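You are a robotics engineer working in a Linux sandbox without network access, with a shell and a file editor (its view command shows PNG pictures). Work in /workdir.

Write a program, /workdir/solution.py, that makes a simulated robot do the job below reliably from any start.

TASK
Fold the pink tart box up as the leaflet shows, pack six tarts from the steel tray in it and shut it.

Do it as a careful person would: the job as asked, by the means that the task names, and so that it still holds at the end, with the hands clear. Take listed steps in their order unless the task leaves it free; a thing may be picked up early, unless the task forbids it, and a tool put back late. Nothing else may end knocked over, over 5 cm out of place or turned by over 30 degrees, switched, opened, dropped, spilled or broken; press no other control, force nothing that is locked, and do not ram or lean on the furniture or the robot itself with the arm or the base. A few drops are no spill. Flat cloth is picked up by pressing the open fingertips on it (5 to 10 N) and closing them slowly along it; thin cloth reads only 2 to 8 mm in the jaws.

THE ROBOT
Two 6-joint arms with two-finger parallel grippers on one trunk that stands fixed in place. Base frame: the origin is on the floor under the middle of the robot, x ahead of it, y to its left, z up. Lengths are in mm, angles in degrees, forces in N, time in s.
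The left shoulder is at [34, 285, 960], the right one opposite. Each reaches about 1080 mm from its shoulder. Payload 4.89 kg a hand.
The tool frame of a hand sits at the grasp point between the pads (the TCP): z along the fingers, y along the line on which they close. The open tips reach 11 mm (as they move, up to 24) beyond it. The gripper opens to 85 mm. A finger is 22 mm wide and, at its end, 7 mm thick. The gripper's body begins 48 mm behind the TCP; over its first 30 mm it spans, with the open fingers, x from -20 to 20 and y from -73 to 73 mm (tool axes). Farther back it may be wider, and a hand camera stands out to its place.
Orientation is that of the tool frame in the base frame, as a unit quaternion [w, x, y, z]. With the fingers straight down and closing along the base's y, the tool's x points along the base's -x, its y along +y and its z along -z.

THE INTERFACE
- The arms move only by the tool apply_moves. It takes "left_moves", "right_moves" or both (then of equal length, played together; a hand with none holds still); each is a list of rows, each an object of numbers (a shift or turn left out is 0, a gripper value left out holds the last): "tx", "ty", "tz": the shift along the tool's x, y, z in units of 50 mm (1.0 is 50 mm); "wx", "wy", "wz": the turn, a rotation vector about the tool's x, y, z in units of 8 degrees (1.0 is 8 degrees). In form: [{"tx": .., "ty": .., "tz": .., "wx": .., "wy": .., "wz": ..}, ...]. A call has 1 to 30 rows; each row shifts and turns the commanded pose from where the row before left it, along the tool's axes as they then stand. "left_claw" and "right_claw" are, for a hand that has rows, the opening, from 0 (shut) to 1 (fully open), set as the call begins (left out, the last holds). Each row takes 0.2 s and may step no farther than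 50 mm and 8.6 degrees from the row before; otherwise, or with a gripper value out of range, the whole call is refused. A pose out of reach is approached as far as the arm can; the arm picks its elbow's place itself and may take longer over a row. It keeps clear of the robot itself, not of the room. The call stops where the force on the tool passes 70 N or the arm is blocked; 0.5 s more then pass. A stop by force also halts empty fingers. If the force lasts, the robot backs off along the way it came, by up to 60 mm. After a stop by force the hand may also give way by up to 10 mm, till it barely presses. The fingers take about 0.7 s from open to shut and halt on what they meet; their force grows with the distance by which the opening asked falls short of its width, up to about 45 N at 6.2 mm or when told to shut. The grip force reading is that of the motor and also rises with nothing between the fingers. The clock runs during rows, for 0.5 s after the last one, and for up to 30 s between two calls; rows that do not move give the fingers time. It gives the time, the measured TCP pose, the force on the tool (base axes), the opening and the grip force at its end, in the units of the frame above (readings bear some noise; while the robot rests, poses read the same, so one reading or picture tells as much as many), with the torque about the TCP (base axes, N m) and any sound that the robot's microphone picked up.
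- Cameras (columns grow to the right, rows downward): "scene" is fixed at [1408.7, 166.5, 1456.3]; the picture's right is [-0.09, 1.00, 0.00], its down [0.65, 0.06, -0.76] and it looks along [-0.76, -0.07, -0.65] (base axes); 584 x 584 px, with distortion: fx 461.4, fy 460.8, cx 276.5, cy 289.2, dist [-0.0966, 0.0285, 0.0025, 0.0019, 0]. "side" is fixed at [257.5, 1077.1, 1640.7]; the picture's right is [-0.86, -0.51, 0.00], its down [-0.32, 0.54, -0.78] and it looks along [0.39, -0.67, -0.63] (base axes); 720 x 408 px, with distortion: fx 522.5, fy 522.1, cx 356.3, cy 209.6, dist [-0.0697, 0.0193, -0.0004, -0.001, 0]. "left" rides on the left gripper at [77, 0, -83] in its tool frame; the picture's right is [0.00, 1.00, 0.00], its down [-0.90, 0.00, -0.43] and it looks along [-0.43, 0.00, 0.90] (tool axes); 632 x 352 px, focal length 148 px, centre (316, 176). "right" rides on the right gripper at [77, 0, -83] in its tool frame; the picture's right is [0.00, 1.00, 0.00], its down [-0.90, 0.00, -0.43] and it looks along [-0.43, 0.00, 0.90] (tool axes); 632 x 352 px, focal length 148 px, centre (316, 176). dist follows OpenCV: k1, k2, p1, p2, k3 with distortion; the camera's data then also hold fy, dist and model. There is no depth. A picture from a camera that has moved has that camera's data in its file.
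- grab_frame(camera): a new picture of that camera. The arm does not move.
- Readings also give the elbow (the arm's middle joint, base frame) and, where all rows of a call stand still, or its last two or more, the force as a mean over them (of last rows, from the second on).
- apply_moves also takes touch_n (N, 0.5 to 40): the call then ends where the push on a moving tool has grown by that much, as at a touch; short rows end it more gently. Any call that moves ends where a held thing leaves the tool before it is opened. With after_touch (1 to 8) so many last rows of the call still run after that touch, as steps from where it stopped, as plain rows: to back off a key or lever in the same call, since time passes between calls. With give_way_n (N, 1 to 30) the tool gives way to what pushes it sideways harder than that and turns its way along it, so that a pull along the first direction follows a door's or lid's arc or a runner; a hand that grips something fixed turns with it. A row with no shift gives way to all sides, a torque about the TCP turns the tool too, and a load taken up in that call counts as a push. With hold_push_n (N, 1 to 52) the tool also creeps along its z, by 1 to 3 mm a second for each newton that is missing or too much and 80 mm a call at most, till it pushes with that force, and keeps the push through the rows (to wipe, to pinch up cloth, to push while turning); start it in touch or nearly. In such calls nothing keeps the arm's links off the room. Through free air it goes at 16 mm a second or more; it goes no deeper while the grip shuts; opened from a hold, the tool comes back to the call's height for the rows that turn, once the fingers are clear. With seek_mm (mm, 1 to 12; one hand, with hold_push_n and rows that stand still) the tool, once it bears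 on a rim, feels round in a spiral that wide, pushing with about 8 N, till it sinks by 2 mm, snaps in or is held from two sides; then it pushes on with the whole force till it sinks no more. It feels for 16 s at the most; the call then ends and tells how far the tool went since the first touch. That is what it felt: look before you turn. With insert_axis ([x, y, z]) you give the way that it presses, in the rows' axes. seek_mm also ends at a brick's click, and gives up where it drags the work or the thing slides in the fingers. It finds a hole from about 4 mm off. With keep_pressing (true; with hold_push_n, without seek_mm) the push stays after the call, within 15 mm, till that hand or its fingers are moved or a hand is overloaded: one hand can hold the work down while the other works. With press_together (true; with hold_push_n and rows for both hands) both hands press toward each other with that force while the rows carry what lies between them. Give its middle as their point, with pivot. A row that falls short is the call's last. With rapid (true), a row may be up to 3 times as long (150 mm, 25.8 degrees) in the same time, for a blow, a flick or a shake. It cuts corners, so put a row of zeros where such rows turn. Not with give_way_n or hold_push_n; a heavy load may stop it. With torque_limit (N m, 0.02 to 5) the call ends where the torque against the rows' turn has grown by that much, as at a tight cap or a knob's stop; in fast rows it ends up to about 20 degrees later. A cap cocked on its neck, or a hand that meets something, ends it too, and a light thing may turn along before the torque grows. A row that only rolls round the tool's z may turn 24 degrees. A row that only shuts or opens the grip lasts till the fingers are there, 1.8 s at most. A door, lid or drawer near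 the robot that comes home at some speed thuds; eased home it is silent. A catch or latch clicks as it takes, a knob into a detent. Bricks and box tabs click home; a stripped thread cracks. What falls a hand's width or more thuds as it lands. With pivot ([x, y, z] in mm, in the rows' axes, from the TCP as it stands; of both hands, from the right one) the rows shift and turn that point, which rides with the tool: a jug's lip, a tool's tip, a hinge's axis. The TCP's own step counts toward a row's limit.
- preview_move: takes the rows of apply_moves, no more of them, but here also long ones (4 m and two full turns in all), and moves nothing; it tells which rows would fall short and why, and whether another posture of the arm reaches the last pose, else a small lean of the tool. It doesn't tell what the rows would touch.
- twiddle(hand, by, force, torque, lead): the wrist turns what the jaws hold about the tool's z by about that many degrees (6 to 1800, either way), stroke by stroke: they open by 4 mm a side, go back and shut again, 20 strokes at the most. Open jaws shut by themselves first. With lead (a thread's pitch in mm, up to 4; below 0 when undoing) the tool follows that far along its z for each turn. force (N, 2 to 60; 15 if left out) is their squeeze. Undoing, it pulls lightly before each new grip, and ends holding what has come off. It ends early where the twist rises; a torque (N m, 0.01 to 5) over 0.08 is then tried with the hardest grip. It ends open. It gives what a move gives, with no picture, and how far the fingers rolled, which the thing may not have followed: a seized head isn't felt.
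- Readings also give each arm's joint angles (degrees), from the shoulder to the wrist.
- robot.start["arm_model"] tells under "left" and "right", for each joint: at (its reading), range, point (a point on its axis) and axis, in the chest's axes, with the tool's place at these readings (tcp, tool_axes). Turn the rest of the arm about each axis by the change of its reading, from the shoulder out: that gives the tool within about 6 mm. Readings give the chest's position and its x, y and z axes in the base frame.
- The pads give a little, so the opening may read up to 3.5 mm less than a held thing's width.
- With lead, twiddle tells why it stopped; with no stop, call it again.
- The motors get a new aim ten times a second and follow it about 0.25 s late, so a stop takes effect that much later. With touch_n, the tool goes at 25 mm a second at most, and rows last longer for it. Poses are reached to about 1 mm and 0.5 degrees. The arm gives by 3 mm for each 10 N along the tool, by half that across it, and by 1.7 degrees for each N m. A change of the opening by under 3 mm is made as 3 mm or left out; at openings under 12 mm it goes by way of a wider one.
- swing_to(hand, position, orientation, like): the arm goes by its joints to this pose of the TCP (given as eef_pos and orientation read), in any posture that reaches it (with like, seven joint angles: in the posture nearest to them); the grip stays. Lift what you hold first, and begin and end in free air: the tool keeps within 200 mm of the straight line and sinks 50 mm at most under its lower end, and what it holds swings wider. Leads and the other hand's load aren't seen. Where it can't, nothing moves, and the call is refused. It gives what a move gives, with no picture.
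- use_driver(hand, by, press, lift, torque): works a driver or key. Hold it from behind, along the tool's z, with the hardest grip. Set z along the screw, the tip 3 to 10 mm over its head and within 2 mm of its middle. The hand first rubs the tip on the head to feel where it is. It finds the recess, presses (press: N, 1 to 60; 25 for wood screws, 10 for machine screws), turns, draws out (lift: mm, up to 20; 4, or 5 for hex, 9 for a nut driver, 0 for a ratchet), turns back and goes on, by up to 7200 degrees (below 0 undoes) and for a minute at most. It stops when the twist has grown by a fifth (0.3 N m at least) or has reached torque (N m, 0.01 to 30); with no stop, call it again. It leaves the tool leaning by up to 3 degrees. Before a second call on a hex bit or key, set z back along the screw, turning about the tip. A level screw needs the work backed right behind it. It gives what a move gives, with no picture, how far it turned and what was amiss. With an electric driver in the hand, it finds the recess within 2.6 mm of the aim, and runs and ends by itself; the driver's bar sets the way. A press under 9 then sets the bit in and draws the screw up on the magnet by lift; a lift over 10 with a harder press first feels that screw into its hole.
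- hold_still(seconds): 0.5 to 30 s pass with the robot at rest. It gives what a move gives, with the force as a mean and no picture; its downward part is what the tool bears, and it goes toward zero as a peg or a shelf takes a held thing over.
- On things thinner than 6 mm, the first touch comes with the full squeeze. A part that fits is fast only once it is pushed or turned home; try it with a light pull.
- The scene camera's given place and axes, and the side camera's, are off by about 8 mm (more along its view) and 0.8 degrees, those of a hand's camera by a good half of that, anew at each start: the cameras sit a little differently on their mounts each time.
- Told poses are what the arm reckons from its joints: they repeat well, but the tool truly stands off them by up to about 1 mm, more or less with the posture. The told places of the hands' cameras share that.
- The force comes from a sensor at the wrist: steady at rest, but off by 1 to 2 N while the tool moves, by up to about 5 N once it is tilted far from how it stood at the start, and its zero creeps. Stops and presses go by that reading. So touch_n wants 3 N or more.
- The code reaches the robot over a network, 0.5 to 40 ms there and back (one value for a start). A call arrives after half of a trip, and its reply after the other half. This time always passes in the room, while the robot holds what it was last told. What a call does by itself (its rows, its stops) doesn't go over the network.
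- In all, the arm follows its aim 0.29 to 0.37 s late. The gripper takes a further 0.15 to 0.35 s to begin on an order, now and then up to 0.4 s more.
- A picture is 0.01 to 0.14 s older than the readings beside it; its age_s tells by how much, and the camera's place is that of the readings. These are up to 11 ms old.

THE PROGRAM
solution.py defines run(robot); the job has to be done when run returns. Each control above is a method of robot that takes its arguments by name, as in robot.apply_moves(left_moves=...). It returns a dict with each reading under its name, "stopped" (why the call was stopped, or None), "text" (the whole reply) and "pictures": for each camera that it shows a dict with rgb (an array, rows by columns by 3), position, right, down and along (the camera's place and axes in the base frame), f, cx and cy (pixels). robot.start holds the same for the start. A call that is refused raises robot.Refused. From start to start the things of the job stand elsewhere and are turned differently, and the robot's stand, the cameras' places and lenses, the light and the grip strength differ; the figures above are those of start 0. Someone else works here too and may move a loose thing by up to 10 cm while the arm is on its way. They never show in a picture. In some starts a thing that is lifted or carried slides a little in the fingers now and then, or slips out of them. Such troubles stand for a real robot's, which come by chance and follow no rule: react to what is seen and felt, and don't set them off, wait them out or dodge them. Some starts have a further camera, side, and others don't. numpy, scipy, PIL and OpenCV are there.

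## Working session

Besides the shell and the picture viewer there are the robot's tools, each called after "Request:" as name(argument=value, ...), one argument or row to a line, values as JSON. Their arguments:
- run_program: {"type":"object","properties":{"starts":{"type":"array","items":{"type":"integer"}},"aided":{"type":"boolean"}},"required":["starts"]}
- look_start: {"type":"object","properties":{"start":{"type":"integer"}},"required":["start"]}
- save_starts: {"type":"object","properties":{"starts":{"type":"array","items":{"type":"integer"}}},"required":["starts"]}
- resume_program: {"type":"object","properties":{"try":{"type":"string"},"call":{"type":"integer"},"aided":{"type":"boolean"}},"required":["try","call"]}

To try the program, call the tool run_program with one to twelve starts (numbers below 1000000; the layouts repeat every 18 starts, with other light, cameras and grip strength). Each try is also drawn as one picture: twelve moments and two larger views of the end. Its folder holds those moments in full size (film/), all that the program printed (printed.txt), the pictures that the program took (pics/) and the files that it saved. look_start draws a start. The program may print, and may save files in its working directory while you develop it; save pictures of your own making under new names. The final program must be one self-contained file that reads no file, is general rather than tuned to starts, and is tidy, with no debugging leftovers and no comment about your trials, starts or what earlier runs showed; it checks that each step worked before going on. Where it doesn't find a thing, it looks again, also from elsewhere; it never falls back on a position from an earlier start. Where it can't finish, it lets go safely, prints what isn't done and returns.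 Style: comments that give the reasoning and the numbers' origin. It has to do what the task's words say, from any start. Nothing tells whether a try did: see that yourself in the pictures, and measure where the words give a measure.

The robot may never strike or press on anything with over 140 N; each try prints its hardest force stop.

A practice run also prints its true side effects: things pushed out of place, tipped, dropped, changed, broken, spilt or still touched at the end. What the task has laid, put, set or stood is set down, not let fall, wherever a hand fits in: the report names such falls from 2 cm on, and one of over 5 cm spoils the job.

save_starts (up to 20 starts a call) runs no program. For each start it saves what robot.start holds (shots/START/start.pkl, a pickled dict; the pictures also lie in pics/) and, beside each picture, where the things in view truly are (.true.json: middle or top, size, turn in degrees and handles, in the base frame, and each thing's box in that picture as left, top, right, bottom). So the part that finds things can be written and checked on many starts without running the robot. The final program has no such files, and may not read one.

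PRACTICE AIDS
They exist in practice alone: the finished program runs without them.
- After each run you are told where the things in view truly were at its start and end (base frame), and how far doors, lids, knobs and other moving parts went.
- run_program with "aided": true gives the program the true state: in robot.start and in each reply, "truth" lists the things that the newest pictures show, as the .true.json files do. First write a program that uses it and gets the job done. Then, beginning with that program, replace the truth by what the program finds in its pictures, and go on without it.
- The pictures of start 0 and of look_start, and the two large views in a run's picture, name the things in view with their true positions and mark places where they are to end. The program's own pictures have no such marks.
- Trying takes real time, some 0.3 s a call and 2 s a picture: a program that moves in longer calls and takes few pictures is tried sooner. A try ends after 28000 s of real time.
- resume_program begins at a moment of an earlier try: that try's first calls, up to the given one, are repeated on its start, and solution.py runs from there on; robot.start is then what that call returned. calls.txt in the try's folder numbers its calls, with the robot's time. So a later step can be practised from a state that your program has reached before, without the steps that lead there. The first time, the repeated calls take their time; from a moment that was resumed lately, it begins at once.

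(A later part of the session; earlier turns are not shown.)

```bash
cd /workdir; cat src/d_job.py
```

```text
# ---------------------------------------------------------------------------------- the job

UP = np.array([0., 0., 1.])
TABLE = 740.0                       # a table's usual height: a first guess for pictures to refine
OVERHANG_X = -68.0                  # where the table's edge runs under the box while it is folded
SCOOP_X = OVERHANG_X - 25           # a hand, 40 mm wide, passes the table's edge here
TART, TART_TOP = 24.0, 16.5         # a tart's radius, and the level of its jam above its foot
TRAY_FLOOR, TRAY_RIM = 4.0, 65.0    # the tray reaches this far from a tart's middle at most
SIDES = ('near side', 'far side')
EARS = tuple(f'{name} {end} ear' for end in ('back', 'front') for name, _ in NEAR_FAR)
LID_FLAPS = ('near wing', 'far wing', 'flap')
# Places in the box, 54 mm or more apart, which lets the fingers in on a diagonal. Those come
# first that leave most room for a hand that leans back to reach far.
SLOTS = ((57, 33), (1, 33), (57, -21), (1, -21), (-55, 33), (-55, -21))


class Crease:
    """Poses for folding a panel: d runs from its crease to the side it folds to, z upward."""

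    def __init__(self, job, point, heading, length):
        self.job, self.point, self.turn, self.length = job, np.r_[point, 0.], rot('z', heading), length

    @property
    def inward(self):
        return self.job.box.axes @ self.turn[:, 0]

    def at(self, d, z, axes, offset, along=0):
        return self.job.at(self.point + self.turn @ [d, along, z], axes, offset)

    @staticmethod
    def face(angle, distance):
        """d and z of a point on the panel's outer face."""
        return (-distance * cosd(angle) - sind(angle) * CARD / 2,
                distance * sind(angle) + (1 - cosd(angle)) * CARD / 2)


class Job:
    def __init__(self, robot):
        self.robot, self.arms = robot, Arms(robot)
        self.mounts = {hand: np.zeros(6) for hand in HANDS}
        self.box = Box([750, 100, TABLE], 0)
        self.edge = None                # the table's edge, as slope and offset of x(y)
        self.tarts = []                 # where tarts were seen outside the box
        self.pins = set()               # the hands that are holding the box down
        self.locked = False             # whether the front wall is finished

    # ------------------------------------------------------------------ poses and looks

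    def at(self, point, axes, offset=fingertip()):
        """The pose that puts a point of the tool on a point of the box frame."""
        return self.box.to_base(point - axes @ offset), self.box.axes @ axes

    def over(self, spot, z, axes):
        """The pose with the shut fingers' lowest corner z above a spot."""
        return self.at([*spot, z], axes, lowest_corner(axes))

    def travel(self, claws=None, **goals):
        # 115 mm keeps the tips well above the walls.
        self.arms.travel(goals, self.box.origin[2] + 115, claws)

    def view(self, hand):
        self.arms.call('grab_frame', camera=hand)
        return View(hand, self.arms.now['pictures'][hand], self.mounts[hand])

    def view_from(self, hand, x, y, z, *angles):
        self.travel({hand: OPEN}, **{hand: self.at([x, y, z], tilted(*angles), np.zeros(3))})
        return self.view(hand)

    def measure(self, views, creases=()):
        """Fit the box to the views, searching the named creases over their whole range.

        If it isn't where it was, someone has moved it: search round there. Returns how far it moved.
        """
        before = self.box
        bent = {name for name, angle in before.angles.items() if angle and 'ear' not in name}
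        if self.locked:
            bent -= {'wall top', 'inner wall'}
        for search in (False, True):
            box = before
            if search:
                box = search_box(box, views, *[np.arange(-150, 151, 10)] * 2, np.arange(-40, 41, 5))
                box = fit_box(box, views)[0]
            for name in creases:
                # An ear turned well in can't be told from the card behind it: ties go to the far end.
                box = max((box.folded({name: angle}) for angle in range(60 if 'ear' in name else 126, -50, -6)),
                          key=lambda box: sum(view.agreement(box) for view in views))
            box, share, _ = fit_box(box, views, sorted(bent | set(creases)))
            if share > 0.7:
                self.box = box
                return np.linalg.norm(box.origin - before.origin) + 3 * abs(box.yaw - before.yaw)
        raise Trouble('the box is not to be seen')

    def inspect(self, hand, y, creases=()):
        """Look at the box from above its middle line, where both sides stand out against the ground."""
        return self.measure([self.view_from(hand, 0, y, 135, -90 if hand == 'left' else 90)], creases)

    def require(self, creases, low, high=130):
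        for name in creases:
            if not low <= self.box.angles[name] <= high:
                raise Trouble(f'the {name} stands at {self.box.angles[name]:.0f} degrees')

    # ------------------------------------------------------------------ holding the box

    def pin(self, hand, spot, force=40):
        """Hold the card down with the shut fingers, which lean away from the other hand."""
        axes = tilted(0, 45 if hand == 'right' else -45)
        self.travel({hand: 0}, **{hand: self.over(spot, 62, axes)})
        if not self.arms.go(hand, self.over(spot, 7, axes), touch_n=8):
            raise Trouble('something is in the way of the finger')
        self.pins.add(hand)
        self.arms.push(hand, -UP, force, rest=3, keep_pressing=True)

    def unpin(self):
        if self.pins:
            self.arms.rise(*self.pins)
            self.pins.clear()

    def pin_and_look(self, hand, spot, force=40):
        """Pin the box, and only then, when nobody can move it any more, take its exact place."""
        self.pin(hand, spot, force)
        other = 'left' if hand == 'right' else 'right'
        if self.inspect(other, spot[1] + (80 if other == 'left' else -80)) > 15:
            raise Trouble('the box has been moved')

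    def drag(self, origin, yaw):
        """Slide the blank with a finger on each end; they slip by a tenth, so they go that much further."""
        spots = {'left': ((0, 215), tilted(0, -25, 20)), 'right': ((-15, -100), tilted(0, 25, 20))}

        def poses(z):
            return {hand: [self.over(spot, z, axes)] for hand, (spot, axes) in spots.items()}

        self.travel(dict.fromkeys(HANDS, 0), **{hand: path[0] for hand, path in poses(25).items()})
        if self.arms.move(poses(-12), step=5, touch_n=5):
            raise Trouble('the table is not where it seemed to be')
        level = min(self.box.from_base(place + axes @ lowest_corner(spots[hand][1]))[2]
                    for hand, (place, axes) in self.arms.aim.items())
        start, paths = self.box, {hand: [] for hand in HANDS}
        for share in np.linspace(0, 1.1, 12):
            self.box = start.moved(start.origin + share * (origin - start.origin),
                                   start.yaw + share * (yaw - start.yaw))
            for hand, path in poses(level - 6).items():     # 6 mm deeper than the touch: about 15 N
                paths[hand] += path
        self.box = start.moved(origin, yaw)
        self.arms.move(paths, step=8)
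        self.arms.rise(*HANDS, by=40)

    def place_at_edge(self, inside, outline, y):
        """A place square to the table's edge, from y on to the left, where outline clears the tray."""
        slope, offset = self.edge
        box = self.box.moved([offset + slope * y + inside, y, self.box.origin[2]], -np.degrees(np.arctan(slope)))
        gaps = [np.linalg.norm(np.maximum(abs(box.from_base(tart)[:2]) - corner, 0))
                for tart in self.tarts for corner in outline]
        if min(gaps, default=np.inf) < TRAY_RIM + 15 and y < 400:
            return self.place_at_edge(inside, outline, y + 10)
        return box.origin, box.yaw

    def bring_to_edge(self, tolerance=4):
        """Lay the blank along the table's edge, overhanging, where both arms reach all of it."""
        origin, yaw = self.place_at_edge(-OVERHANG_X, [(154, 133), (100, 188)], 130)
        for _ in range(6):
            off = origin - self.box.origin
            if max(abs(off[0]), abs(off[1]) / 5, abs(yaw - self.box.yaw) * 4) < tolerance:
                return
            self.drag(np.r_[origin[:2], self.box.origin[2]], yaw)
            self.travel(right=self.at([-30, -260, 170], tilted()))
            self.measure([self.view_from('left', 30, 60, 200)])
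        raise Trouble("the blank does not slide to the table's edge")

    # ------------------------------------------------------------------ getting ready

    def find_things(self):
        """Find the blank, the table's edge and the tarts, at first in the pictures of the start."""
        views = [View(hand, self.robot.start['pictures'][hand], self.mounts[hand]) for hand in HANDS]
        for lookout in ([600, 150, 330], [600, 350, 280], [650, 0, 280], None):
            found = search_box(self.box, views, np.arange(-300, 301, 16), np.arange(-400, 401, 16),
                               np.arange(-60, 61, 6))
            found, share, _ = fit_box(found, views, level=True)
            if share > 0.6:
                break
            if lookout is None:
                raise Trouble('the blank is not to be seen')
            self.travel({'left': OPEN}, left=(lookout + TABLE * UP, DOWN))
            views = [self.view('left')]
        self.box = found
        self.edge = find_table_edge(views, found)
        self.survey_tarts()

    def survey_tarts(self):
        """Look over the table to the right of the box, from other places too if tarts are missing."""
        self.tarts = []
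        for ahead, aside, yaw in ((130, -340, 0), (170, -400, 50), (100, -300, -50)):
            y = self.box.origin[1] + aside
            place = np.array([np.polyval(self.edge, y) + ahead, y, self.box.origin[2] + 210])
            self.travel({'right': OPEN}, right=(place, tilted(yaw)))
            middle = np.r_[place[0] + 60, y, self.box.origin[2] + TRAY_FLOOR + TART_TOP]
            for tart in find_tarts(self.view('right'), middle, 320):
                if all(np.linalg.norm(tart - other) > 40 for other in self.tarts):
                    self.tarts.append(tart)
            if len(self.tarts) >= len(SLOTS):
                return

    def calibrate(self):
        """Correct both cameras' mounts on the blank; the leaning views tell tilt from shift."""
        self.travel(right=self.at([-30, -280, 200], tilted()))
        views = [self.view_from('left', *pose) for pose in (
            (20, 0, 170, 70), (20, 60, 190), (0, 120, 170, -70), (20, 60, 130, 0, -35))]
        self.travel(left=self.at([0, 300, 200], tilted()))
        views += [self.view_from('right', *pose) for pose in (
            (0, -40, 170, -70), (0, -30, 190), (-20, -60, 170, 70), (20, 0, 130, 0, 35))]
        mounts = {hand: np.zeros(6) for hand in HANDS}
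        self.measure(views[:2])
        box, share, _ = fit_box(self.box, views, mounts=mounts, level=True, reaches=(12, 6, 3, 2))
        if share < 0.8:
            raise Trouble('the views of the blank do not agree')
        self.box, self.mounts, self.edge = box, mounts, find_table_edge(views, box)
        self.travel(right=self.at([-30, -260, 170], tilted()))

    def get_ready(self):
        self.bring_to_edge(tolerance=25)
        self.calibrate()

    # ------------------------------------------------------------------ folding

    def lift_edge(self, crease, axes, front):
        """Lift a panel off the table by friction on its cut edge.

        Both fingertips stand on the table, one pushing at the edge with 14 N. The hand rolls to
        raise that finger and with it the edge, then swivels so that the edge passes to the other
        finger, well above its tip; that one carries it up along its arc.
        """
        arms, length, inward = self.arms, crease.length, crease.inward
        first = fingertip(30, front, -2 * front)        # outer corner of the first finger

        def pose(d, z, roll, swivel, along=22):
            turn = crease.turn @ rot('x', roll) @ rot('z', swivel) @ crease.turn.T
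            return crease.at(d, z, turn @ axes, first, along)

        self.travel({'left': 30}, left=pose(-length - 6, 20, 0, -3))
        arms.go('left', pose(-length - 6, 5, 0, -3))
        arms.go('left', pose(-length - 6, -5, 0, -3), step=2, touch_n=3)
        arms.go('left', arms.shifted('left', 5 * inward - 0.5 * UP), step=6)
        arms.push('left', inward, 14, rest=1, keep_pressing=True)
        place, turned = arms.aim['left']
        d, along, z = (self.box.from_base(place + turned @ first) - crease.point) @ crease.turn
        span = 44                                       # from corner to corner of the two fingers
        path = [pose(d, z + span * sind(roll) + 0.15 * roll, roll, -3, along) for roll in (1, 2, 3.5, 5, 7)]
        z += span * sind(7) + 1
        path += [pose(d - max(0, span * sind(swivel)), z, 7, swivel, along) for swivel in (-1, 1, 3)]
        d -= span * sind(3)
        path += [pose(d + length * (cosd(7) - cosd(angle)), z + length * (sind(angle) - sind(7)), 7, 3, along)
                 for angle in (9, 12, 15, 18, 22, 26, 30, 34, 38)]
        arms.push('left', inward, 14, *path)

    def fold_panel(self, name, crease, peak, hold=2):
        """Fold a panel with the left hand's finger edges: card keeps a good half of its fold."""
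        # The camera stays on the robot's side, so on the far side it goes ahead of the fingers.
        far = crease.turn[0, 0] < -0.5
        axes, front = (DOWN, 11) if far else (crease.turn @ DOWN, -11)
        length, angle = crease.length, self.box.angles[name]

        def pose(d, z):
            return crease.at(d, z, axes, fingertip(30, front))

        if angle < 15:
            self.lift_edge(crease, axes, front)
            path = []
        else:
            self.travel({'left': 30}, left=pose(-length - 8, 20))
            path = [pose(-length - 8, 4)] + [
                pose(3 - length * cosd(step), max(4, length * sind(step) - 12)) for step in range(15, 50, 8)]
        reach = length - 9
        arc = [pose(*crease.face(step, reach)) for step in (90, 110, 130, 145, 158) if step < peak]
        path += [pose(-0.62 * length, 0.61 * length), pose(-0.38 * length, 0.72 * length), *arc]
        path += [pose(reach, 7.5), pose(reach, 1)] if peak == 180 else [pose(*crease.face(peak, reach))]
        self.arms.go('left', *path, step=13, rest=hold)
        self.arms.go('left', *arc[::-1], pose(-12, length + 2), pose(-12, 100), step=22)

    def fold_until(self, name, crease, peak, least, y):
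        """Fold a panel, and again, holding it longer, if it springs back too far."""
        for hold in (2, 25, 60):
            if self.box.angles[name] >= least:
                return
            self.fold_panel(name, crease, peak, hold)
            self.inspect('left', y, [name])
        self.require([name], least)

    def fold_sides(self):
        """Picture 2. Sides that stay under 84 degrees would trap the inner wall later."""
        self.bring_to_edge()
        self.pin_and_look('right', (0, -50))
        for name, sx in NEAR_FAR:
            self.fold_until(f'{name} side', Crease(self, (sx * SIDE_X, 30), 90 + 90 * sx, SIDE), 180, 84, 30)

    def fold_ear(self, sx, sy):
        """Turn an ear in with one finger and pinch it against its side, which the other one backs.

        The fingers stay upright and low, or the side would give instead of the ear's crease.
        """
        def pose(x, y, z=16):
            return self.at([sx * x, sy * y, z], tilted(-90))

        go = self.arms.go
        self.travel({'left': 0}, left=pose(152, 88, 70))
        go('left', pose(152, 88), pose(140, 102), pose(124, 114), pose(108, 117), step=25)
        go('left', *[pose(105, 117)] * 3, pose(100, 100), pose(96, 84), pose(86, 60), pose(84, 46), claw=44, step=9)
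        go('left', pose(91, 44), claw=26, rest=1)
        go('left', pose(97, 44), claw=13, rest=2)
        go('left', pose(97, 44, 40), pose(97, 44, 100), step=25)

    def fold_ears(self):
        """Picture 3. The holding finger moves out of the way of the front ears."""
        for end, sy, spot in (('back', 1, (0, -50)), ('front', -1, (0, -112))):
            names = {f'{name} {end} ear': sx for name, sx in NEAR_FAR[::-sy]}
            if end == 'front' or not self.pins:
                self.unpin()
                self.pin_and_look('right', spot, 35)
            for name, sx in names.items():
                if self.box.angles[name] < 25:
                    self.fold_ear(sx, sy)
            self.inspect('left', 35 if sy > 0 else -10, [*SIDES, *names])
            self.require(names, 25)
        self.unpin()

    def scoop(self, hand, crease, top):
        """Slip a leaning finger under a panel's overhanging end; its path up to the angle top.

        The panel's edge rides on the finger, which follows the edge's arc so that nothing has to
        slide, until the two lie flat on each other at 45 degrees. Then the tip pushes on the face.
        """
        side = 1 if hand == 'right' else -1
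        axes, offset, length = tilted(0, 45 * side), fingertip(0, 0, 7 * side), crease.length

        def pose(d, z):
            return crease.at(d, z, axes, offset, -side * (SCOOP_X - crease.point[0]))

        self.travel({hand: 0}, **{hand: pose(-length - 45, 25)})
        if not self.arms.go(hand, pose(-length - 45, -11), pose(-length - 10, -11), touch_n=8):
            raise Trouble("the finger does not pass the table's edge")
        return [pose(*np.add(crease.face(angle, length), (10.6, -10.6))) for angle in range(0, 45, 9)] + [
            pose(*crease.face(angle, length - 15)) for angle in (*range(45, top, 10), top)]

    def crease_wall_top(self):
        """Break the two creases of the wall's top while the table backs them: the ears don't."""
        self.bring_to_edge()
        self.travel(right=self.at([0, -230, 130], tilted(0, 45)))
        self.pin_and_look('left', (0, -84))
        crease = Crease(self, (0, -LID_Y), 90, TOP + INNER)

        def pose(angle):
            return crease.at(*crease.face(angle, 40), tilted(0, 45), fingertip(0, 0, 7), 15)

        # The finger moves to the middle, clear of the ear, before it goes over.
        self.arms.go('right', *self.scoop('right', crease, 55), *map(pose, (55, 75, 95, 115, 130, 140)),
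                     step=12, rest=2)
        self.arms.go('right', *map(pose, (120, 100, 80, 60)), self.at([-15, -200, 40], tilted(0, 45)), step=20)
        self.inspect('right', -150, ['wall top'])
        self.require(['wall top'], 50)
        self.unpin()

    def roll_front_wall(self):
        """Pictures 4 to 6: raise the front wall, roll the inner wall over the ears, lock it."""
        arms = self.arms
        self.pin_and_look('left', (0, 40))

        def outer(y, z, lean, width):
            """The inner face of the finger that stays outside the box, at its tip."""
            return self.at([0, y, z], tilted(0, lean), fingertip(width, 0, -width / 2))

        def astride(z):
            return self.at([0, FRONT_Y, z], tilted())

        arms.go('right', *self.scoop('right', Crease(self, (0, -WALL_Y), 90, WALL + 2), 65),
                outer(-97, 35, 62, 0), outer(-84, 42, 62, 0), step=10)
        # One finger holds the wall while the other opens over the inner wall and bears it down.
        arms.go('right', outer(-88, 36, 62, 22), claw=22, rest=1)
        arms.go('right', outer(-81, 42, 62, 44), claw=44, rest=2)
        rolled = arms.go('right', *(outer(-78, z, lean, 44) for z, lean in (
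            (43, 50), (43, 35), (43, 20), (42, 8), (39, 0))), step=10, touch_n=12)
        if not (rolled and arms.go('right', outer(-78, 37, 0, 32), outer(-78, 7, 0, 32), claw=32, step=5, touch_n=15)):
            raise Trouble('the inner wall has caught on something')
        # A low pinch drives the tabs over the floor into their slots.
        arms.go('right', outer(-78, 7, 0, 24), claw=24, rest=2)
        arms.go('right', astride(7), claw=16, step=5, rest=3)
        arms.go('right', astride(7), claw=0, rest=5)
        pinched = arms.width('right')
        arms.go('right', *[astride(7)] * 4, astride(70), claw=30, step=20)
        if not 5 < pinched < 10.5:
            raise Trouble(f'the front wall is {pinched} mm thick')
        arms.go('right', astride(58), claw=0, rest=3)
        arms.push('right', -UP, 12, rest=3)
        arms.rise('right')
        self.box.angles.update({'front wall': 90, 'wall top': 90, 'inner wall': 90})
        self.box.angles.update({name: 90 for name in EARS[2:]})
        self.inspect('right', -60, ['front wall'])
        self.require(['front wall'], 80)
        self.locked = True
        self.unpin()

    def crease_lid(self):
        """The folds of picture 8, made while the table backs the lid.

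        The wings must pass inside the sides. The flap must stay short of square: its spring
        against the front wall is what keeps the lid down.
        """
        self.travel(left=self.at([0, 300, 135], tilted(-90)))
        self.pin_and_look('right', (0, 147))
        for name, sx in NEAR_FAR:
            self.fold_until(f'{name} wing', Crease(self, (sx * LID_X, 225), 90 + 90 * sx, WING), 180, 85, 230)
        self.fold_until('flap', Crease(self, (0, FLAP_Y), -90, FLAP), 135, 58, 230)
        self.unpin()

    def lean_for(self, point, axes):
        """How far the right hand has to lean back about its closing line to reach a point."""
        shoulder = np.array(self.robot.start['arm_model']['right']['point'][0][:2])
        for lean in range(30):
            # The wrist lies 266 mm behind the tips and reaches 921 mm from the shoulder's axis.
            if np.linalg.norm((point - 266 * (axes @ rot('y', lean))[:, 2])[:2] - shoulder) < 908:
                break
        return lean

    def raise_lid(self):
        """Picture 7: stand the back wall and the lid up; then set the box wholly on the table."""
        arms, lean = self.arms, self.lean_for(self.box.to_base([0, FRONT_Y, 0]), self.box.axes @ DOWN)

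        def astride(z):
            return self.at([-20, FRONT_Y, z], DOWN @ rot('y', lean))

        self.travel({'right': 26}, right=astride(65), left=self.at([SCOOP_X, 320, 100], tilted(0, -45)))
        if not arms.go('right', astride(25), touch_n=6):
            raise Trouble('the fingers do not get astride the front wall')
        arms.go('right', astride(25), claw=0, rest=4)
        if not 4 < arms.width('right') < 11:
            raise Trouble('the fingers have missed the front wall')
        path = self.scoop('left', Crease(self, (0, WALL_Y), -90, WALL + LID), 98)
        arms.go('left', *path, step=18, rest=5)
        arms.go('left', *path[:2:-1], self.at([SCOOP_X, 330, 90], tilted(0, -45)), step=25)
        origin, yaw = self.place_at_edge(SIDE_X + 8, [(SIDE_X, WALL_Y + 10)], 60)
        self.box = self.box.moved(origin, yaw)
        arms.go('right', astride(25), step=10)
        arms.go('right', *[astride(25)] * 3, astride(100), claw=26)

    # ------------------------------------------------------------------ packing

    def carry(self, tart, slot):
        arms = self.arms
        axes = self.box.axes @ tilted(45)
        target = self.box.to_base([*slot, CARD])
        lean = max(self.lean_for(point, axes) for point in (tart, target))
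        axes = axes @ rot('y', lean)

        def pose(point, z):
            """The jaws round a tart that stands at point, and z above it."""
            return point + (z + 6 + 11 * sind(lean)) * UP - axes @ fingertip(43, -6 * sind(lean)), axes

        foot = tart - TART_TOP * UP
        self.travel({'right': 59}, right=pose(foot, 45))
        near = find_tarts(self.view('right'), tart, 25)
        if not near:
            raise Trouble('the tart is no longer there')
        foot = min(near, key=lambda other: np.linalg.norm(other - tart)) - TART_TOP * UP
        arms.go('right', pose(foot, 25))
        if not arms.go('right', pose(foot, 0), touch_n=4):
            raise Trouble('the fingers have met something beside the tart')
        arms.go('right', pose(foot, 0), claw=43, rest=3)
        arms.go('right', pose(foot, 15), pose(foot, 28), step=15)
        self.view('right')
        arms.go('right', pose(foot, 62), pose(target, 64), pose(target, 22), step=30)
        arms.go('right', pose(target, 0.5), step=8)
        arms.go('right', *[pose(target, 0.5)] * 3, pose(target, 27), pose(target, 72), claw=52, step=25)
        self.view('right')

    def pack(self):
        self.measure([self.view_from('right', 0, -90, 135, 90)], ['back wall', 'lid'])
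        self.survey_tarts()
        shoulder = np.array(self.robot.start['arm_model']['right']['point'][0][:2])
        for tart, slot in zip(sorted(self.tarts, key=lambda tart: -np.linalg.norm(tart[:2] - shoulder)), SLOTS):
            self.carry(tart, slot)

    def shut(self):
        """Picture 9: the left hand swings the lid over, the right one steadies the box and tucks."""
        arms = self.arms
        self.measure([self.view_from('right', 0, -90, 135, 90)])

        def on_lid(angle, distance=118):
            """The left fingertip on the lid's outside; the back wall comes home first."""
            wall = np.interp(angle, [0, 60, 100, 150, 180], [0, 60, 88, 89, 90])
            return self.at([0, WALL_Y + WALL * cosd(wall) + distance * cosd(angle) + sind(angle),
                            1 + WALL * sind(wall) + distance * sind(angle) - cosd(angle)],
                           tilted(0, -45), fingertip(0, 0, -7))

        def ahead(y, z):
            return self.at([0, y, z], tilted(0, 40), fingertip(0, 0, 7))

        self.travel(dict.fromkeys(HANDS, 0), left=self.at([0, 310, 70], tilted(0, -45)), right=ahead(-92, 35))
        arms.move({'left': [on_lid(16)], 'right': [ahead(-78, 35)]})
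        arms.go('left', *map(on_lid, range(25, 101, 10)), step=15)
        # The finger slides down the lid to leave room for the other hand.
        arms.go('left', *map(on_lid, range(105, 156, 10), (118, 110, 98, 86, 76, 70)), step=10)
        arms.go('right', ahead(-100, 45), ahead(-100, 84), ahead(-80, 86), step=15)
        arms.go('right', ahead(-72, 83), ahead(-65, 79), ahead(-59, 77), step=4)
        arms.move({'left': [on_lid(161, 70), on_lid(166, 70)], 'right': [ahead(-61, 66), ahead(-63, 66)]}, step=4)
        arms.go('right', ahead(-85, 70), ahead(-120, 100), step=10)
        arms.go('left', on_lid(178, 70), step=3, touch_n=25)
        arms.push('left', -UP, 12, rest=3)
        arms.rise('left', by=110)
        self.box.angles.update({'back wall': 90, 'lid': 90, 'flap': 90})
        self.travel(left=self.at([0, 260, 170], tilted(0, -45)))
        self.measure([self.view_from('right', 0, -90, 135, 90)])


STEPS = ('find_things', 'get_ready', 'fold_sides', 'fold_ears', 'crease_wall_top', 'roll_front_wall',
         'crease_lid', 'raise_lid', 'pack', 'shut')
```

```bash
cd /workdir; cat src/b_vision.py; cat dev.py mk.py dry.py dry_patch.py
```

```text
# ---------------------------------------------------------------------------------- seeing

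NEAREST = 15                        # mm; whatever is closer to the lens is left out


class View:
    """A picture of a hand's camera, and what each of its pixels shows."""

    def __init__(self, hand, picture, mount):
        self.hand, self.f = hand, picture['f']
        self.middle = np.array([picture['cx'], picture['cy']]) - 0.5
        self.told = (np.array(picture['position'], float),
                     np.array([picture[axis] for axis in ('right', 'down', 'along')], float).T)
        self.remount(mount)
        self.rgb = cv2.GaussianBlur(picture['rgb'].astype(np.float32), (0, 0), 0.6) + 3
        red, green, blue = cv2.split(self.rgb)
        self.redness, self.blueness = np.log(red / green), np.log(blue / green)
        self.light = red
        # Colour ratios hold in light and shade. Pink card has as much blue as green (-0.07),
        # wood (-0.55) and carpet far less; robot and tray are not red at all. Glare can
        # bleach the card, so blown-out white counts as card.
        self.ground = (self.blueness < -0.28) & (red > 30)
        self.card = (self.blueness > -0.28) & (red > 45) & (self.redness < 0.8) & (
            (self.redness > 0.17) | (red > 245))
        self.kind = self.card.astype(np.float32) - self.ground

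    def remount(self, mount):
        """Correct the told camera pose by a turn (degrees) and a shift in its own axes."""
        place, axes = self.told
        self.place = place + axes @ mount[3:]
        self.axes = axes @ Rotation.from_rotvec(np.radians(mount[:3])).as_matrix()

    def project(self, points):
        """Pixels of points; far outside the picture for those behind the lens."""
        local = (points - self.place) @ self.axes
        pixels = self.middle + self.f * local[..., :2] / np.maximum(local[..., 2:], NEAREST)
        return np.where(local[..., 2:] > NEAREST, pixels, -999.)

    def on_level(self, pixels, z):
        """Where the rays of pixels meet the level z."""
        rays = np.c_[(np.asarray(pixels) - self.middle) / self.f, np.ones(len(pixels))] @ self.axes.T
        return self.place + rays * (z - self.place[2]) / np.minimum(rays[:, 2:], -1e-3)

    @staticmethod
    def sample(image, pixels):
        """The image at pixels (rows by columns by 2), 0 outside it."""
        return cv2.remap(image, pixels.astype(np.float32), None, cv2.INTER_LINEAR)

    def silhouette(self, box):
        """The pixels that the box covers."""
        mask = np.zeros(self.kind.shape, np.uint8)
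        for corners in box.faces():
            local = (corners - self.place) @ self.axes
            ahead = local[:, 2] > NEAREST
            cuts = [a + (b - a) * (NEAREST - a[2]) / (b[2] - a[2])
                    for a in local[ahead] for b in local[~ahead]]
            local = np.array([*local[ahead], *cuts])
            if len(local):
                pixels = self.middle + self.f * local[:, :2] / local[:, 2:]
                cv2.fillConvexPoly(mask, cv2.convexHull((pixels * 16).astype(np.int32)), 1, shift=4)
        return mask.astype(np.float32)

    def agreement(self, box):
        """Card pixels less ground pixels within the box's silhouette."""
        return float((self.silhouette(box) * self.kind).sum())


class Edges:
    """Points on the box's silhouette in one view, matched to card-to-ground steps in it."""

    def __init__(self, view, box, reach):
        self.view = view
        turns, _ = box.frames()
        points = box.place(RIM_PANEL, RIM_POINT)
        along = np.einsum('nij,nj->ni', turns[RIM_PANEL], RIM_ALONG)
        pixels = view.project(points)
        normals = unit((view.project(points + along) - pixels)[:, ::-1] * (1, -1))
        # Either face of the card may make the silhouette, on either side of the edge.
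        to_face = view.project(points + turns[RIM_PANEL][:, :, 2] * CARD / 2) - pixels
        index, normals = np.tile(np.arange(len(points)), 2), np.r_[normals, -normals]
        face = np.sign((to_face[index] * normals).sum(1))
        pixels = pixels[index] + face[:, None] * to_face[index]
        cover = view.sample(view.silhouette(box) + 1, self.ray(pixels, normals, [-2, 2, 4]))
        outer = (cover[:, 0] > 1.7) & (abs(cover[:, 1:] - 1) < 0.3).all(1)
        index, pixels, normals, face = index[outer], pixels[outer], normals[outer], face[outer]
        offset, found, visible = self.steps(pixels, normals, reach)
        self.missed = RIM_PANEL[index[visible & ~found]]
        self.panels = RIM_PANEL[index[found]]
        self.points = (RIM_POINT[index] + face[:, None] * [0, 0, CARD / 2])[found]
        self.normals = normals[found]
        self.targets = (pixels + normals * offset[:, None])[found]

    @staticmethod
    def ray(pixels, normals, offsets):
        return pixels[:, None] + normals[:, None] * np.asarray(offsets, float)[..., None]

    def steps(self, pixels, normals, reach):
        """Offset of the step along each normal; whether there is one; whether one could be seen."""
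        if not len(pixels):
            return np.zeros(0), np.zeros(0, bool), np.zeros(0, bool)
        view, offsets = self.view, np.arange(-reach, reach + 0.1, 0.5)
        kind = view.sample(view.kind, self.ray(pixels, normals, np.arange(-reach - 3, reach + 3.1, 0.5)))
        count = len(offsets)
        inside = sum(kind[:, k:k + count] for k in range(4)) / 4
        outside = sum(kind[:, k:k + count] for k in range(9, 13)) / 4
        step = inside - outside
        offset = offsets[np.argmax(step - 0.01 * abs(offsets), 1)]
        # Unmix each pixel across the step into the colours on its two sides: the card's share
        # adds up to the step's place, whatever the blur and the shadow along the edge.
        for _ in range(2):
            colours = view.sample(view.rgb, self.ray(pixels, normals, offset[:, None] + np.arange(-3, 3.1, 0.5)))
            ends = np.stack([colours[:, :2].mean(1), colours[:, -2:].mean(1)], 1)
            shares = np.maximum(colours[:, 2:-2] @ np.linalg.pinv(ends), 1e-6)
            offset = offset - 2.25 + 0.5 * (shares[..., 0] / shares.sum(2)).sum(1)
        visible = (abs(kind[:, [count // 2, count // 2 + 12]]) > 0.7).all(1)
        return offset, (step.max(1) > 1.6) & (abs(offset) < reach + 1), visible

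    def errors(self, box):
        """Distance in pixels of the model's edge points from their steps."""
        pixels = self.view.project(box.place(self.panels, self.points))
        return ((pixels - self.targets) * self.normals).sum(1)


def fit_box(box, views, creases=(), mounts=None, level=False, reaches=(8, 4, 2)):
    """Adjust the box's pose and the named creases to the silhouettes in the views.

    With level the table's height is adjusted too, with mounts the cameras' corrections, in place.
    Returns the box, the share of its visible silhouette that fits, and the edges.
    """
    hands = sorted({view.hand for view in views}) if mounts else []
    # Weak priors keep what the views don't show where it was: 5 mm, 2 and 5 degrees for
    # place, yaw and creases, and the stated 0.5 degrees and 5 mm for a camera's mount. The
    # last value is how far blur widens the card, in pixels.
    spread = np.r_[5, 5, 5 if level else 1e-3, 2, [5] * len(creases), [.5, .5, .5, 5, 5, 5] * len(hands), .2]
    values = np.r_[box.origin, box.yaw, [box.angles[name] for name in creases],
                   np.ravel([mounts[hand] for hand in hands]), 0]
    prior = values.copy()
    prior[4 + len(creases):] = 0

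    def unpack(values):
        fitted = box.moved(values[:3], values[3])
        fitted.angles.update(zip(creases, values[4:]))
        for hand, mount in zip(hands, values[4 + len(creases):-1].reshape(-1, 6)):
            mounts[hand] = mount.copy()
        for view in views if mounts else ():
            view.remount(mounts[view.hand])
        return fitted

    def errors(scaled):
        values = prior + scaled * spread
        fitted = unpack(values)
        return np.concatenate([(each.errors(fitted) + values[-1]) / 0.5 for each in edges] + [scaled])

    for reach in reaches:
        edges = [Edges(view, unpack(values), reach) for view in views]
        values = prior + spread * least_squares(errors, (values - prior) / spread, loss='soft_l1',
                                                max_nfev=12).x
    fitted = unpack(values)
    edges = [Edges(view, fitted, 1.5) for view in views]
    found, missed = (sum(len(getattr(each, part)) for each in edges) for part in ('panels', 'missed'))
    return fitted, found / (found + missed + 10), edges


def search_box(box, views, xs, ys, yaws):
    """The pose, out of a grid round the box's own, that puts most of its edge points on card."""
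    inner = np.array([PANELS[name][3].mean(0) for name in PANELS])[RIM_PANEL]
    points = np.c_[RIM_POINT[:, :2] + 8 * unit(inner - RIM_POINT[:, :2]), RIM_POINT[:, 2]]
    points = box.from_base(box.place(RIM_PANEL, points))[::4]
    origins = box.origin + np.array([[x, y, 0] for x in xs for y in ys])
    scores = np.array([sum(view.sample(view.kind, view.project(
        origins[:, None] + points @ rot('z', box.yaw + yaw).T)).mean(1) for view in views) for yaw in yaws])
    turn, place = np.unravel_index(scores.argmax(), scores.shape)
    return box.moved(origins[place], box.yaw + yaws[turn])


def level_grid(xs, ys, z):
    return np.stack(np.broadcast_arrays(xs[:, None], ys[None], z), -1)


def find_table_edge(views, box):
    """Slope and offset of the line x(y) where the red floor ends and the table begins."""
    xs, ys = box.origin[0] + np.arange(-380., 60), box.origin[1] + np.arange(-450., 500, 10)
    points = []
    for view in views:
        pixels = view.project(level_grid(xs, ys, box.origin[2]))
        # The step lies where the green is halfway between floor and wood.
        floor, wood, green = (view.sample(image.astype(np.float32), pixels).T for image in (
            view.ground & (view.redness > 0.7), view.ground & (view.redness < 0.55), view.rgb[..., 1]))
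        for y, is_floor, is_wood, values in zip(ys, floor, wood, green):
            step = np.convolve(is_floor, np.ones(15), 'valid')[:-24] + np.convolve(
                is_wood, np.ones(15), 'valid')[24:]
            if step.max() > 29:
                first = int(np.median(np.flatnonzero(step > 29))) + 10
                across = values[first:first + 19]
                if across[-1] > 1.3 * across[0]:
                    shares = np.clip((across[-1] - across) / (across[-1] - across[0]), 0, 1)
                    points.append((xs[first] - 0.5 + shares.sum(), y))
    if len(points) < 20:
        raise Trouble("the table's edge is not to be seen")
    x, y = np.transpose(points)
    return least_squares(lambda line: np.polyval(line, y) - x, [0, np.median(x)], loss='cauchy').x


def find_tarts(view, middle, span):
    """The tarts within span of middle, whose z is the level of their tops; the clearest first.

    A tart is a disc of jam, 19 mm in radius, within a yellow rim. Glare whitens the jam, but
    never turns it yellow.
    """
    steps = np.arange(-span - 25., span + 26)
    grid = level_grid(middle[0] + steps, middle[1] + steps, middle[2])
    pixels = view.project(grid)
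    radius = np.hypot(*np.mgrid[-25:26, -25:26])

    def mean(image, inner, outer):
        ring = np.clip(np.minimum(radius - inner, outer - radius) + 0.5, 0, 1).astype(np.float32)
        return cv2.filter2D(view.sample(image.astype(np.float32), pixels), -1, ring / ring.sum())

    yellow, lit = view.blueness < -0.3, view.light > 45
    jam = mean((view.redness > 0.55) & (view.blueness > -0.45) & lit, -1, 16)
    rim = mean(yellow & (view.redness < 0.7) & lit, 19.5, 22.5)
    contrast = mean(view.redness + view.blueness, 14, 18) - mean(view.redness + view.blueness, 19, 23)
    score = contrast * ((jam > 0.25) & (rim > 0.45) & (mean(yellow, -1, 13) < 0.3))
    tarts = []
    while score.max() > 0.2:
        tarts.append(grid.reshape(-1, 3)[score.argmax()])
        score[np.linalg.norm(grid - tarts[-1], axis=2) < 40] = 0
    return tarts


# ================================================================= dev wrapper (not in the final file)
import pickle, time, sys, traceback
np.set_printoptions(precision=1, suppress=True, linewidth=200)
TN = {'left side': 'near side', 'right side': 'far side', 'left lid wing': 'near wing', 'right lid wing': 'far wing', 'lid flap': 'flap',
      'left front ear': 'near front ear', 'right front ear': 'far front ear', 'left back ear': 'near back ear', 'right back ear': 'far back ear'}
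def short(n): return ''.join(w[0] for w in n.split()) if n not in ('lid', 'flap') else n
class Dev:
    truth = {}; seen = {}; box = None; n = 0; job = None; tarts = []; verbose = False; fresh = {}
_call = Arms.call
def call(self, control, **a):
    _call(self, control, **a); Dev.n += 1; r = self.now
    Dev.fresh = {}
    if 'truth' in r: Dev.tarts = [t for t in r['truth'] if t['name'] == 'tart']
    for t in r.get('truth', []):
        n = t['name'].replace('pink tart box ', ''); n = TN.get(n, n)
        if 'now' in t: Dev.truth[n] = Dev.fresh[n] = t['now']
        if n == 'pink tart box': Dev.box = t
    msg = r['text'].split('clock')[0].strip()
    heard = [l for l in r['text'].splitlines() if 'heard' in l]
    odd = (control == 'apply_moves' and msg and 'as much as was asked' not in msg) or heard or (r['stopped'] and 'touch_n' not in a)
    if control == 'apply_moves':
        fr = sys._getframe(); names = []
        while fr:
            if isinstance(fr.f_locals.get('self'), Job): names.append(f'{fr.f_code.co_name}:{fr.f_lineno}')
            fr = fr.f_back
        hs = [h for h in HANDS if h + '_moves' in a]; b = Dev.job.box
        ch = {k: round(v) for k, v in Dev.truth.items() if abs(Dev.seen.get(k, 0) - v) > 1.5}; Dev.seen.update(ch)
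        line = f"#{Dev.n} {r['clock']} {names[0] if names else ''} " + ' '.join(
            f"{h[0]}{b.from_base(self.pose(h)[0] + 24 * self.pose(h)[1][:, 2]).round()}F{(self.force(h) @ b.axes).round()}w{self.width(h):.0f}" for h in hs).replace('.', '') \
            + (' STOP' if r['stopped'] else '') + ' ' + ' '.join(f'{short(k)}={v}' for k, v in ch.items())
        open('detail.txt', 'a').write(line + '\n')
        if odd: print('!!', line[:110], '|', msg[:160], *heard, (r['stopped'] or '')[:60] if not msg else '')
Arms.call = call
def P(*a):
    print(*a); print(*a, file=open('detail.txt', 'a'))
_fit = fit_box
def fit_box(*a, **k):
    out = _fit(*a, **k); Dev.share = out[1]; Dev.fitted = out[0]; return out
_measure = Job.measure
def measure(self, views, creases=()):
    t = time.time(); prior = self.box
    pickle.dump((prior.__dict__, self.mounts, creases, self.locked, dict(Dev.truth), Dev.box), open(f'm{Dev.n:03d}.pkl', 'wb'))
    try: return _measure(self, views, creases)
    finally:
        b = Dev.fitted; s = f"  see#{Dev.n} {self.arms.now['clock']} q{Dev.share:.2f} {time.time() - t:.1f}s"
        if Dev.box: s += f" err{b.origin - [*Dev.box['centre'][:2], 740]} {b.yaw - Dev.box['yaw']:.1f}"
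        else: s += f" at{b.origin} {b.yaw:.1f}"
        P(s, *[f"{short(k)}={v:.0f}" + (f"/{Dev.truth[k]:.0f}" + ('' if k in Dev.fresh else '?') if k in Dev.truth else '') for k, v in b.angles.items()
               if k in creases or abs(v - prior.angles[k]) > 3])
Job.measure = measure
_carry = Job.carry
def carry(self, tart, slot, *a):
    try: return _carry(self, tart, slot, *a)
    finally: P('  carry', tart, slot, [(self.box.from_base(t['centre']).round().astype(int).tolist(), t['tilt']) for t in Dev.tarts if np.linalg.norm(self.box.from_base(t['centre'])[:2] - slot) < 25])
Job.carry = carry
def run(robot):
    job = Dev.job = Job(robot); steps = list(STEPS)
    if RESUME:
        Dev.n, steps, state = pickle.loads(bytes.fromhex(RESUME)); steps = list(STEPS[STEPS.index(steps):])
        job.box.__dict__.update(state.pop('box')); aim = state.pop('aim'); job.arms.aim.update({h: aim[h] for h in state['pins']}); robot.start.setdefault('arm_model', state.pop('model')); job.__dict__.update(state)
    for name in steps:
        pickle.dump((Dev.n, name, {**{k: v for k, v in job.__dict__.items() if k not in ('robot', 'arms', 'box')}, 'box': job.box.__dict__, 'aim': job.arms.aim, 'model': robot.start['arm_model']}), open(f'state_{name}.pkl', 'wb'))
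        P(f'== {name} #{Dev.n} t={job.arms.now["clock"]}', job.box.origin, round(job.box.yaw, 1))
        if name == UNTIL: break
        try: getattr(job, name)()
        except Trouble as e:
            P('TROUBLE', e, [f'{f.name}:{f.lineno}' for f in traceback.extract_tb(e.__traceback__)][1:]); break
    P('end', job.arms.clicks, {short(k): round(v) for k, v in Dev.truth.items()})
#!/usr/bin/env python3
# mk.py [final] | [resume RUN STEP] [until STEP]
import sys,glob,pickle
a=sys.argv[1:]; src=''.join(open(f).read() for f in sorted(glob.glob('/workdir/src/*.py')))
if 'final' not in a:
    res=''; until=a[a.index('until')+1] if 'until' in a else ''
    if 'resume' in a:
        k=a.index('resume'); d=glob.glob(f'/workdir/runs/{a[k+1]}*')[0]; f=glob.glob(f'{d}/**/state_{a[k+2]}.pkl',recursive=True)[0]
        res=open(f,'rb').read(); import pickletools
        print('resume try',d.split('/')[-1],'call',[x[1] for x in pickletools.genops(res) if x[0].name.startswith('BININT')][0]); res=res.hex()
    src+=open('/workdir/dev.py').read()+f'\nRESUME={res!r}\nUNTIL={until!r}\n'
    if 'extra' in a: src+=open('/workdir/e.py').read()
compile(src,'solution.py','exec'); open('/workdir/solution.py','w').write(src)
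# kinematic dry run of all layouts: reach, joint limits, arm-arm gap, leaflet gap
import glob,sys,geo,kin,warnings; warnings.simplefilter('ignore')
exec(compile(''.join(open(f).read() for f in sorted(glob.glob('/workdir/src/*.py'))),'all','exec'))
np.set_printoptions(precision=0,suppress=True,linewidth=200)
EDGE={0:539,1:586,2:536,3:583,4:633,5:536,6:578,7:581,8:534,9:584,10:581,11:490,12:581,13:486,14:633,15:630,16:586,17:533}
LIM=np.array([[-170,170],[-95,112],[2,164],[-66,273],[-170,170],[-175,175]])
class Fake:
    def __init__(s,i):
        s.i=i; s.start=geo.start(i); a=Arms(s); s.p={h:a.pose(h) for h in HANDS}; s.w={h:85 for h in HANDS}; s.bad={}; s.t=0; s.calls=0; s.pics=0
    def note(s,kind,v):
        fr=sys._getframe(); n=[]
        while fr:
            if isinstance(fr.f_locals.get('self'),Job): n.append(f'{fr.f_code.co_name}:{fr.f_lineno}')
            fr=fr.f_back
        k=(kind,n[-1].split(':')[0]); 
        if k not in s.bad or v<s.bad[k][0]: s.bad[k]=(round(v),'<'.join(n[-2:]))
    def grab_frame(s,camera): s.pics+=1; return {'pictures':s.start['pictures'],'text':'','stopped':None}
    def hold_still(s,seconds): s.t+=seconds; return {'text':'','stopped':None}
    def apply_moves(s,**a):
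        hs=[h for h in HANDS if h+'_moves' in a]; stop=None; s.calls+=1; s.t+=.5
        assert len({len(a[h+'_moves']) for h in hs})==1 and 1<=len(a[hs[0]+'_moves'])<=30
        for h in HANDS:
            if h+'_claw' in a: assert h in hs and 0<=a[h+'_claw']<=1; s.w[h]=a[h+'_claw']*85
        for k in range(len(a[hs[0]+'_moves'])):
            s.t+=.2
            for h in hs:
                r=a[h+'_moves'][k]; p,R=s.p[h]; t=np.array([r['tx'],r['ty'],r['tz']])*50; w=np.array([r['wx'],r['wy'],r['wz']])*8
                assert np.linalg.norm(t)<=50 and np.linalg.norm(w)<=8.6
                p,R=s.p[h]=p+R@t,R@Rotation.from_rotvec(w,degrees=True).as_matrix()
                tip=p+R@lowest_corner(R)
                if 'touch_n' in a and tip[2]<741 and tip[0]>EDGE[s.i]: stop='touch'
                sl,K,q=kin.ik(h,p,R); q[3]=(q[3]+90)%360-90
                if not sl>=4: s.note(h[0]+' reach',sl if sl==sl else -999)
                m=np.minimum(q-LIM[:,0],LIM[:,1]-q)[[0,1,3,4,5]].min()
                if m<8 or q[2]>156 or q[4]<15: s.note(h[0]+' joint',min(m,164-q[2],q[4]))
            if stop: break
            S=[kin.spheres(h,*s.p[h],s.w[h]) for h in HANDS]; g=kin.gap(*S)[0]
            if g<12: s.note('gap',g)
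            for sp in S:   # leaflet: foot 365 from the table edge, leaning back 30 degrees, 260 high
                low=sp[sp[:,2]-sp[:,3]<1000]; d=((EDGE[s.i]+365-low[:,0])*cosd(30)+(low[:,2]-740)*sind(30)-low[:,3])[abs(low[:,1]-s.ly)<215+low[:,3]]
                if len(d) and d.min()<20: s.note('leaflet',d.min())
        o={'stopped':stop,'text':''}
        for h in HANDS:
            q=Rotation.from_matrix(s.p[h][1]).as_quat(); o.update({h+'_eef_pos':s.p[h][0],h+'_orientation':[q[3],*q[:3]],h+'_contact_force':[0,0,0],h+'_gripper_width':max(8.1,s.w[h])})
        return o
REST={'side':89,'ear':45,'wall top':66,'front wall':90,'wing':91,'flap':70,'back wall':50,'lid':8}
exec(open('dry_patch.py').read())
for i in map(int,sys.argv[1:]) if sys.argv[1:] else range(18):
    T=geo.truth(i); b=T['pink tart box']; rb=Fake(i); rb.ly=b['centre'][1]-40; job=Job(rb); patch(job,T,i); out=''
    for st in STEPS:
        try: getattr(job,st)()
        except Trouble as e: out+=f' TROUBLE {st} {e}'; break
        if st in('fold_sides','pack'): out+=f' {job.box.origin[:2]}'
    print(i,out,round(rb.t),'s',rb.calls,rb.pics,job.leans,*[f'\n    {k[0]} {v[0]} {v[1]}' for k,v in rb.bad.items()])
def patch(job,T,i):
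    b=T['pink tart box']; true=Box([*b['centre'][:2],740],b['yaw']); tarts=[np.array([*t['centre'][:2],760.5]) for t in T['tart']]; G=globals()
    G['search_box']=lambda box,*a:true
    G['fit_box']=lambda box,*a,**k:(box,1,[])
    G['find_table_edge']=lambda *a:np.array([0,EDGE[i]])
    G['find_tarts']=lambda v,m,span:[t for t in tarts if np.abs(t-m)[:2].max()<span]
    G['View']=lambda *a:None
    def measure(views,creases=()):
        for n in creases: job.box.angles[n]=[v for k,v in REST.items() if k in n][0]
        return 0
    job.measure=measure; job.leans=[]; lf=job.lean_for
    def lean_for(*a): job.leans.append(lf(*a)); return job.leans[-1]
    job.lean_for=lean_for
```

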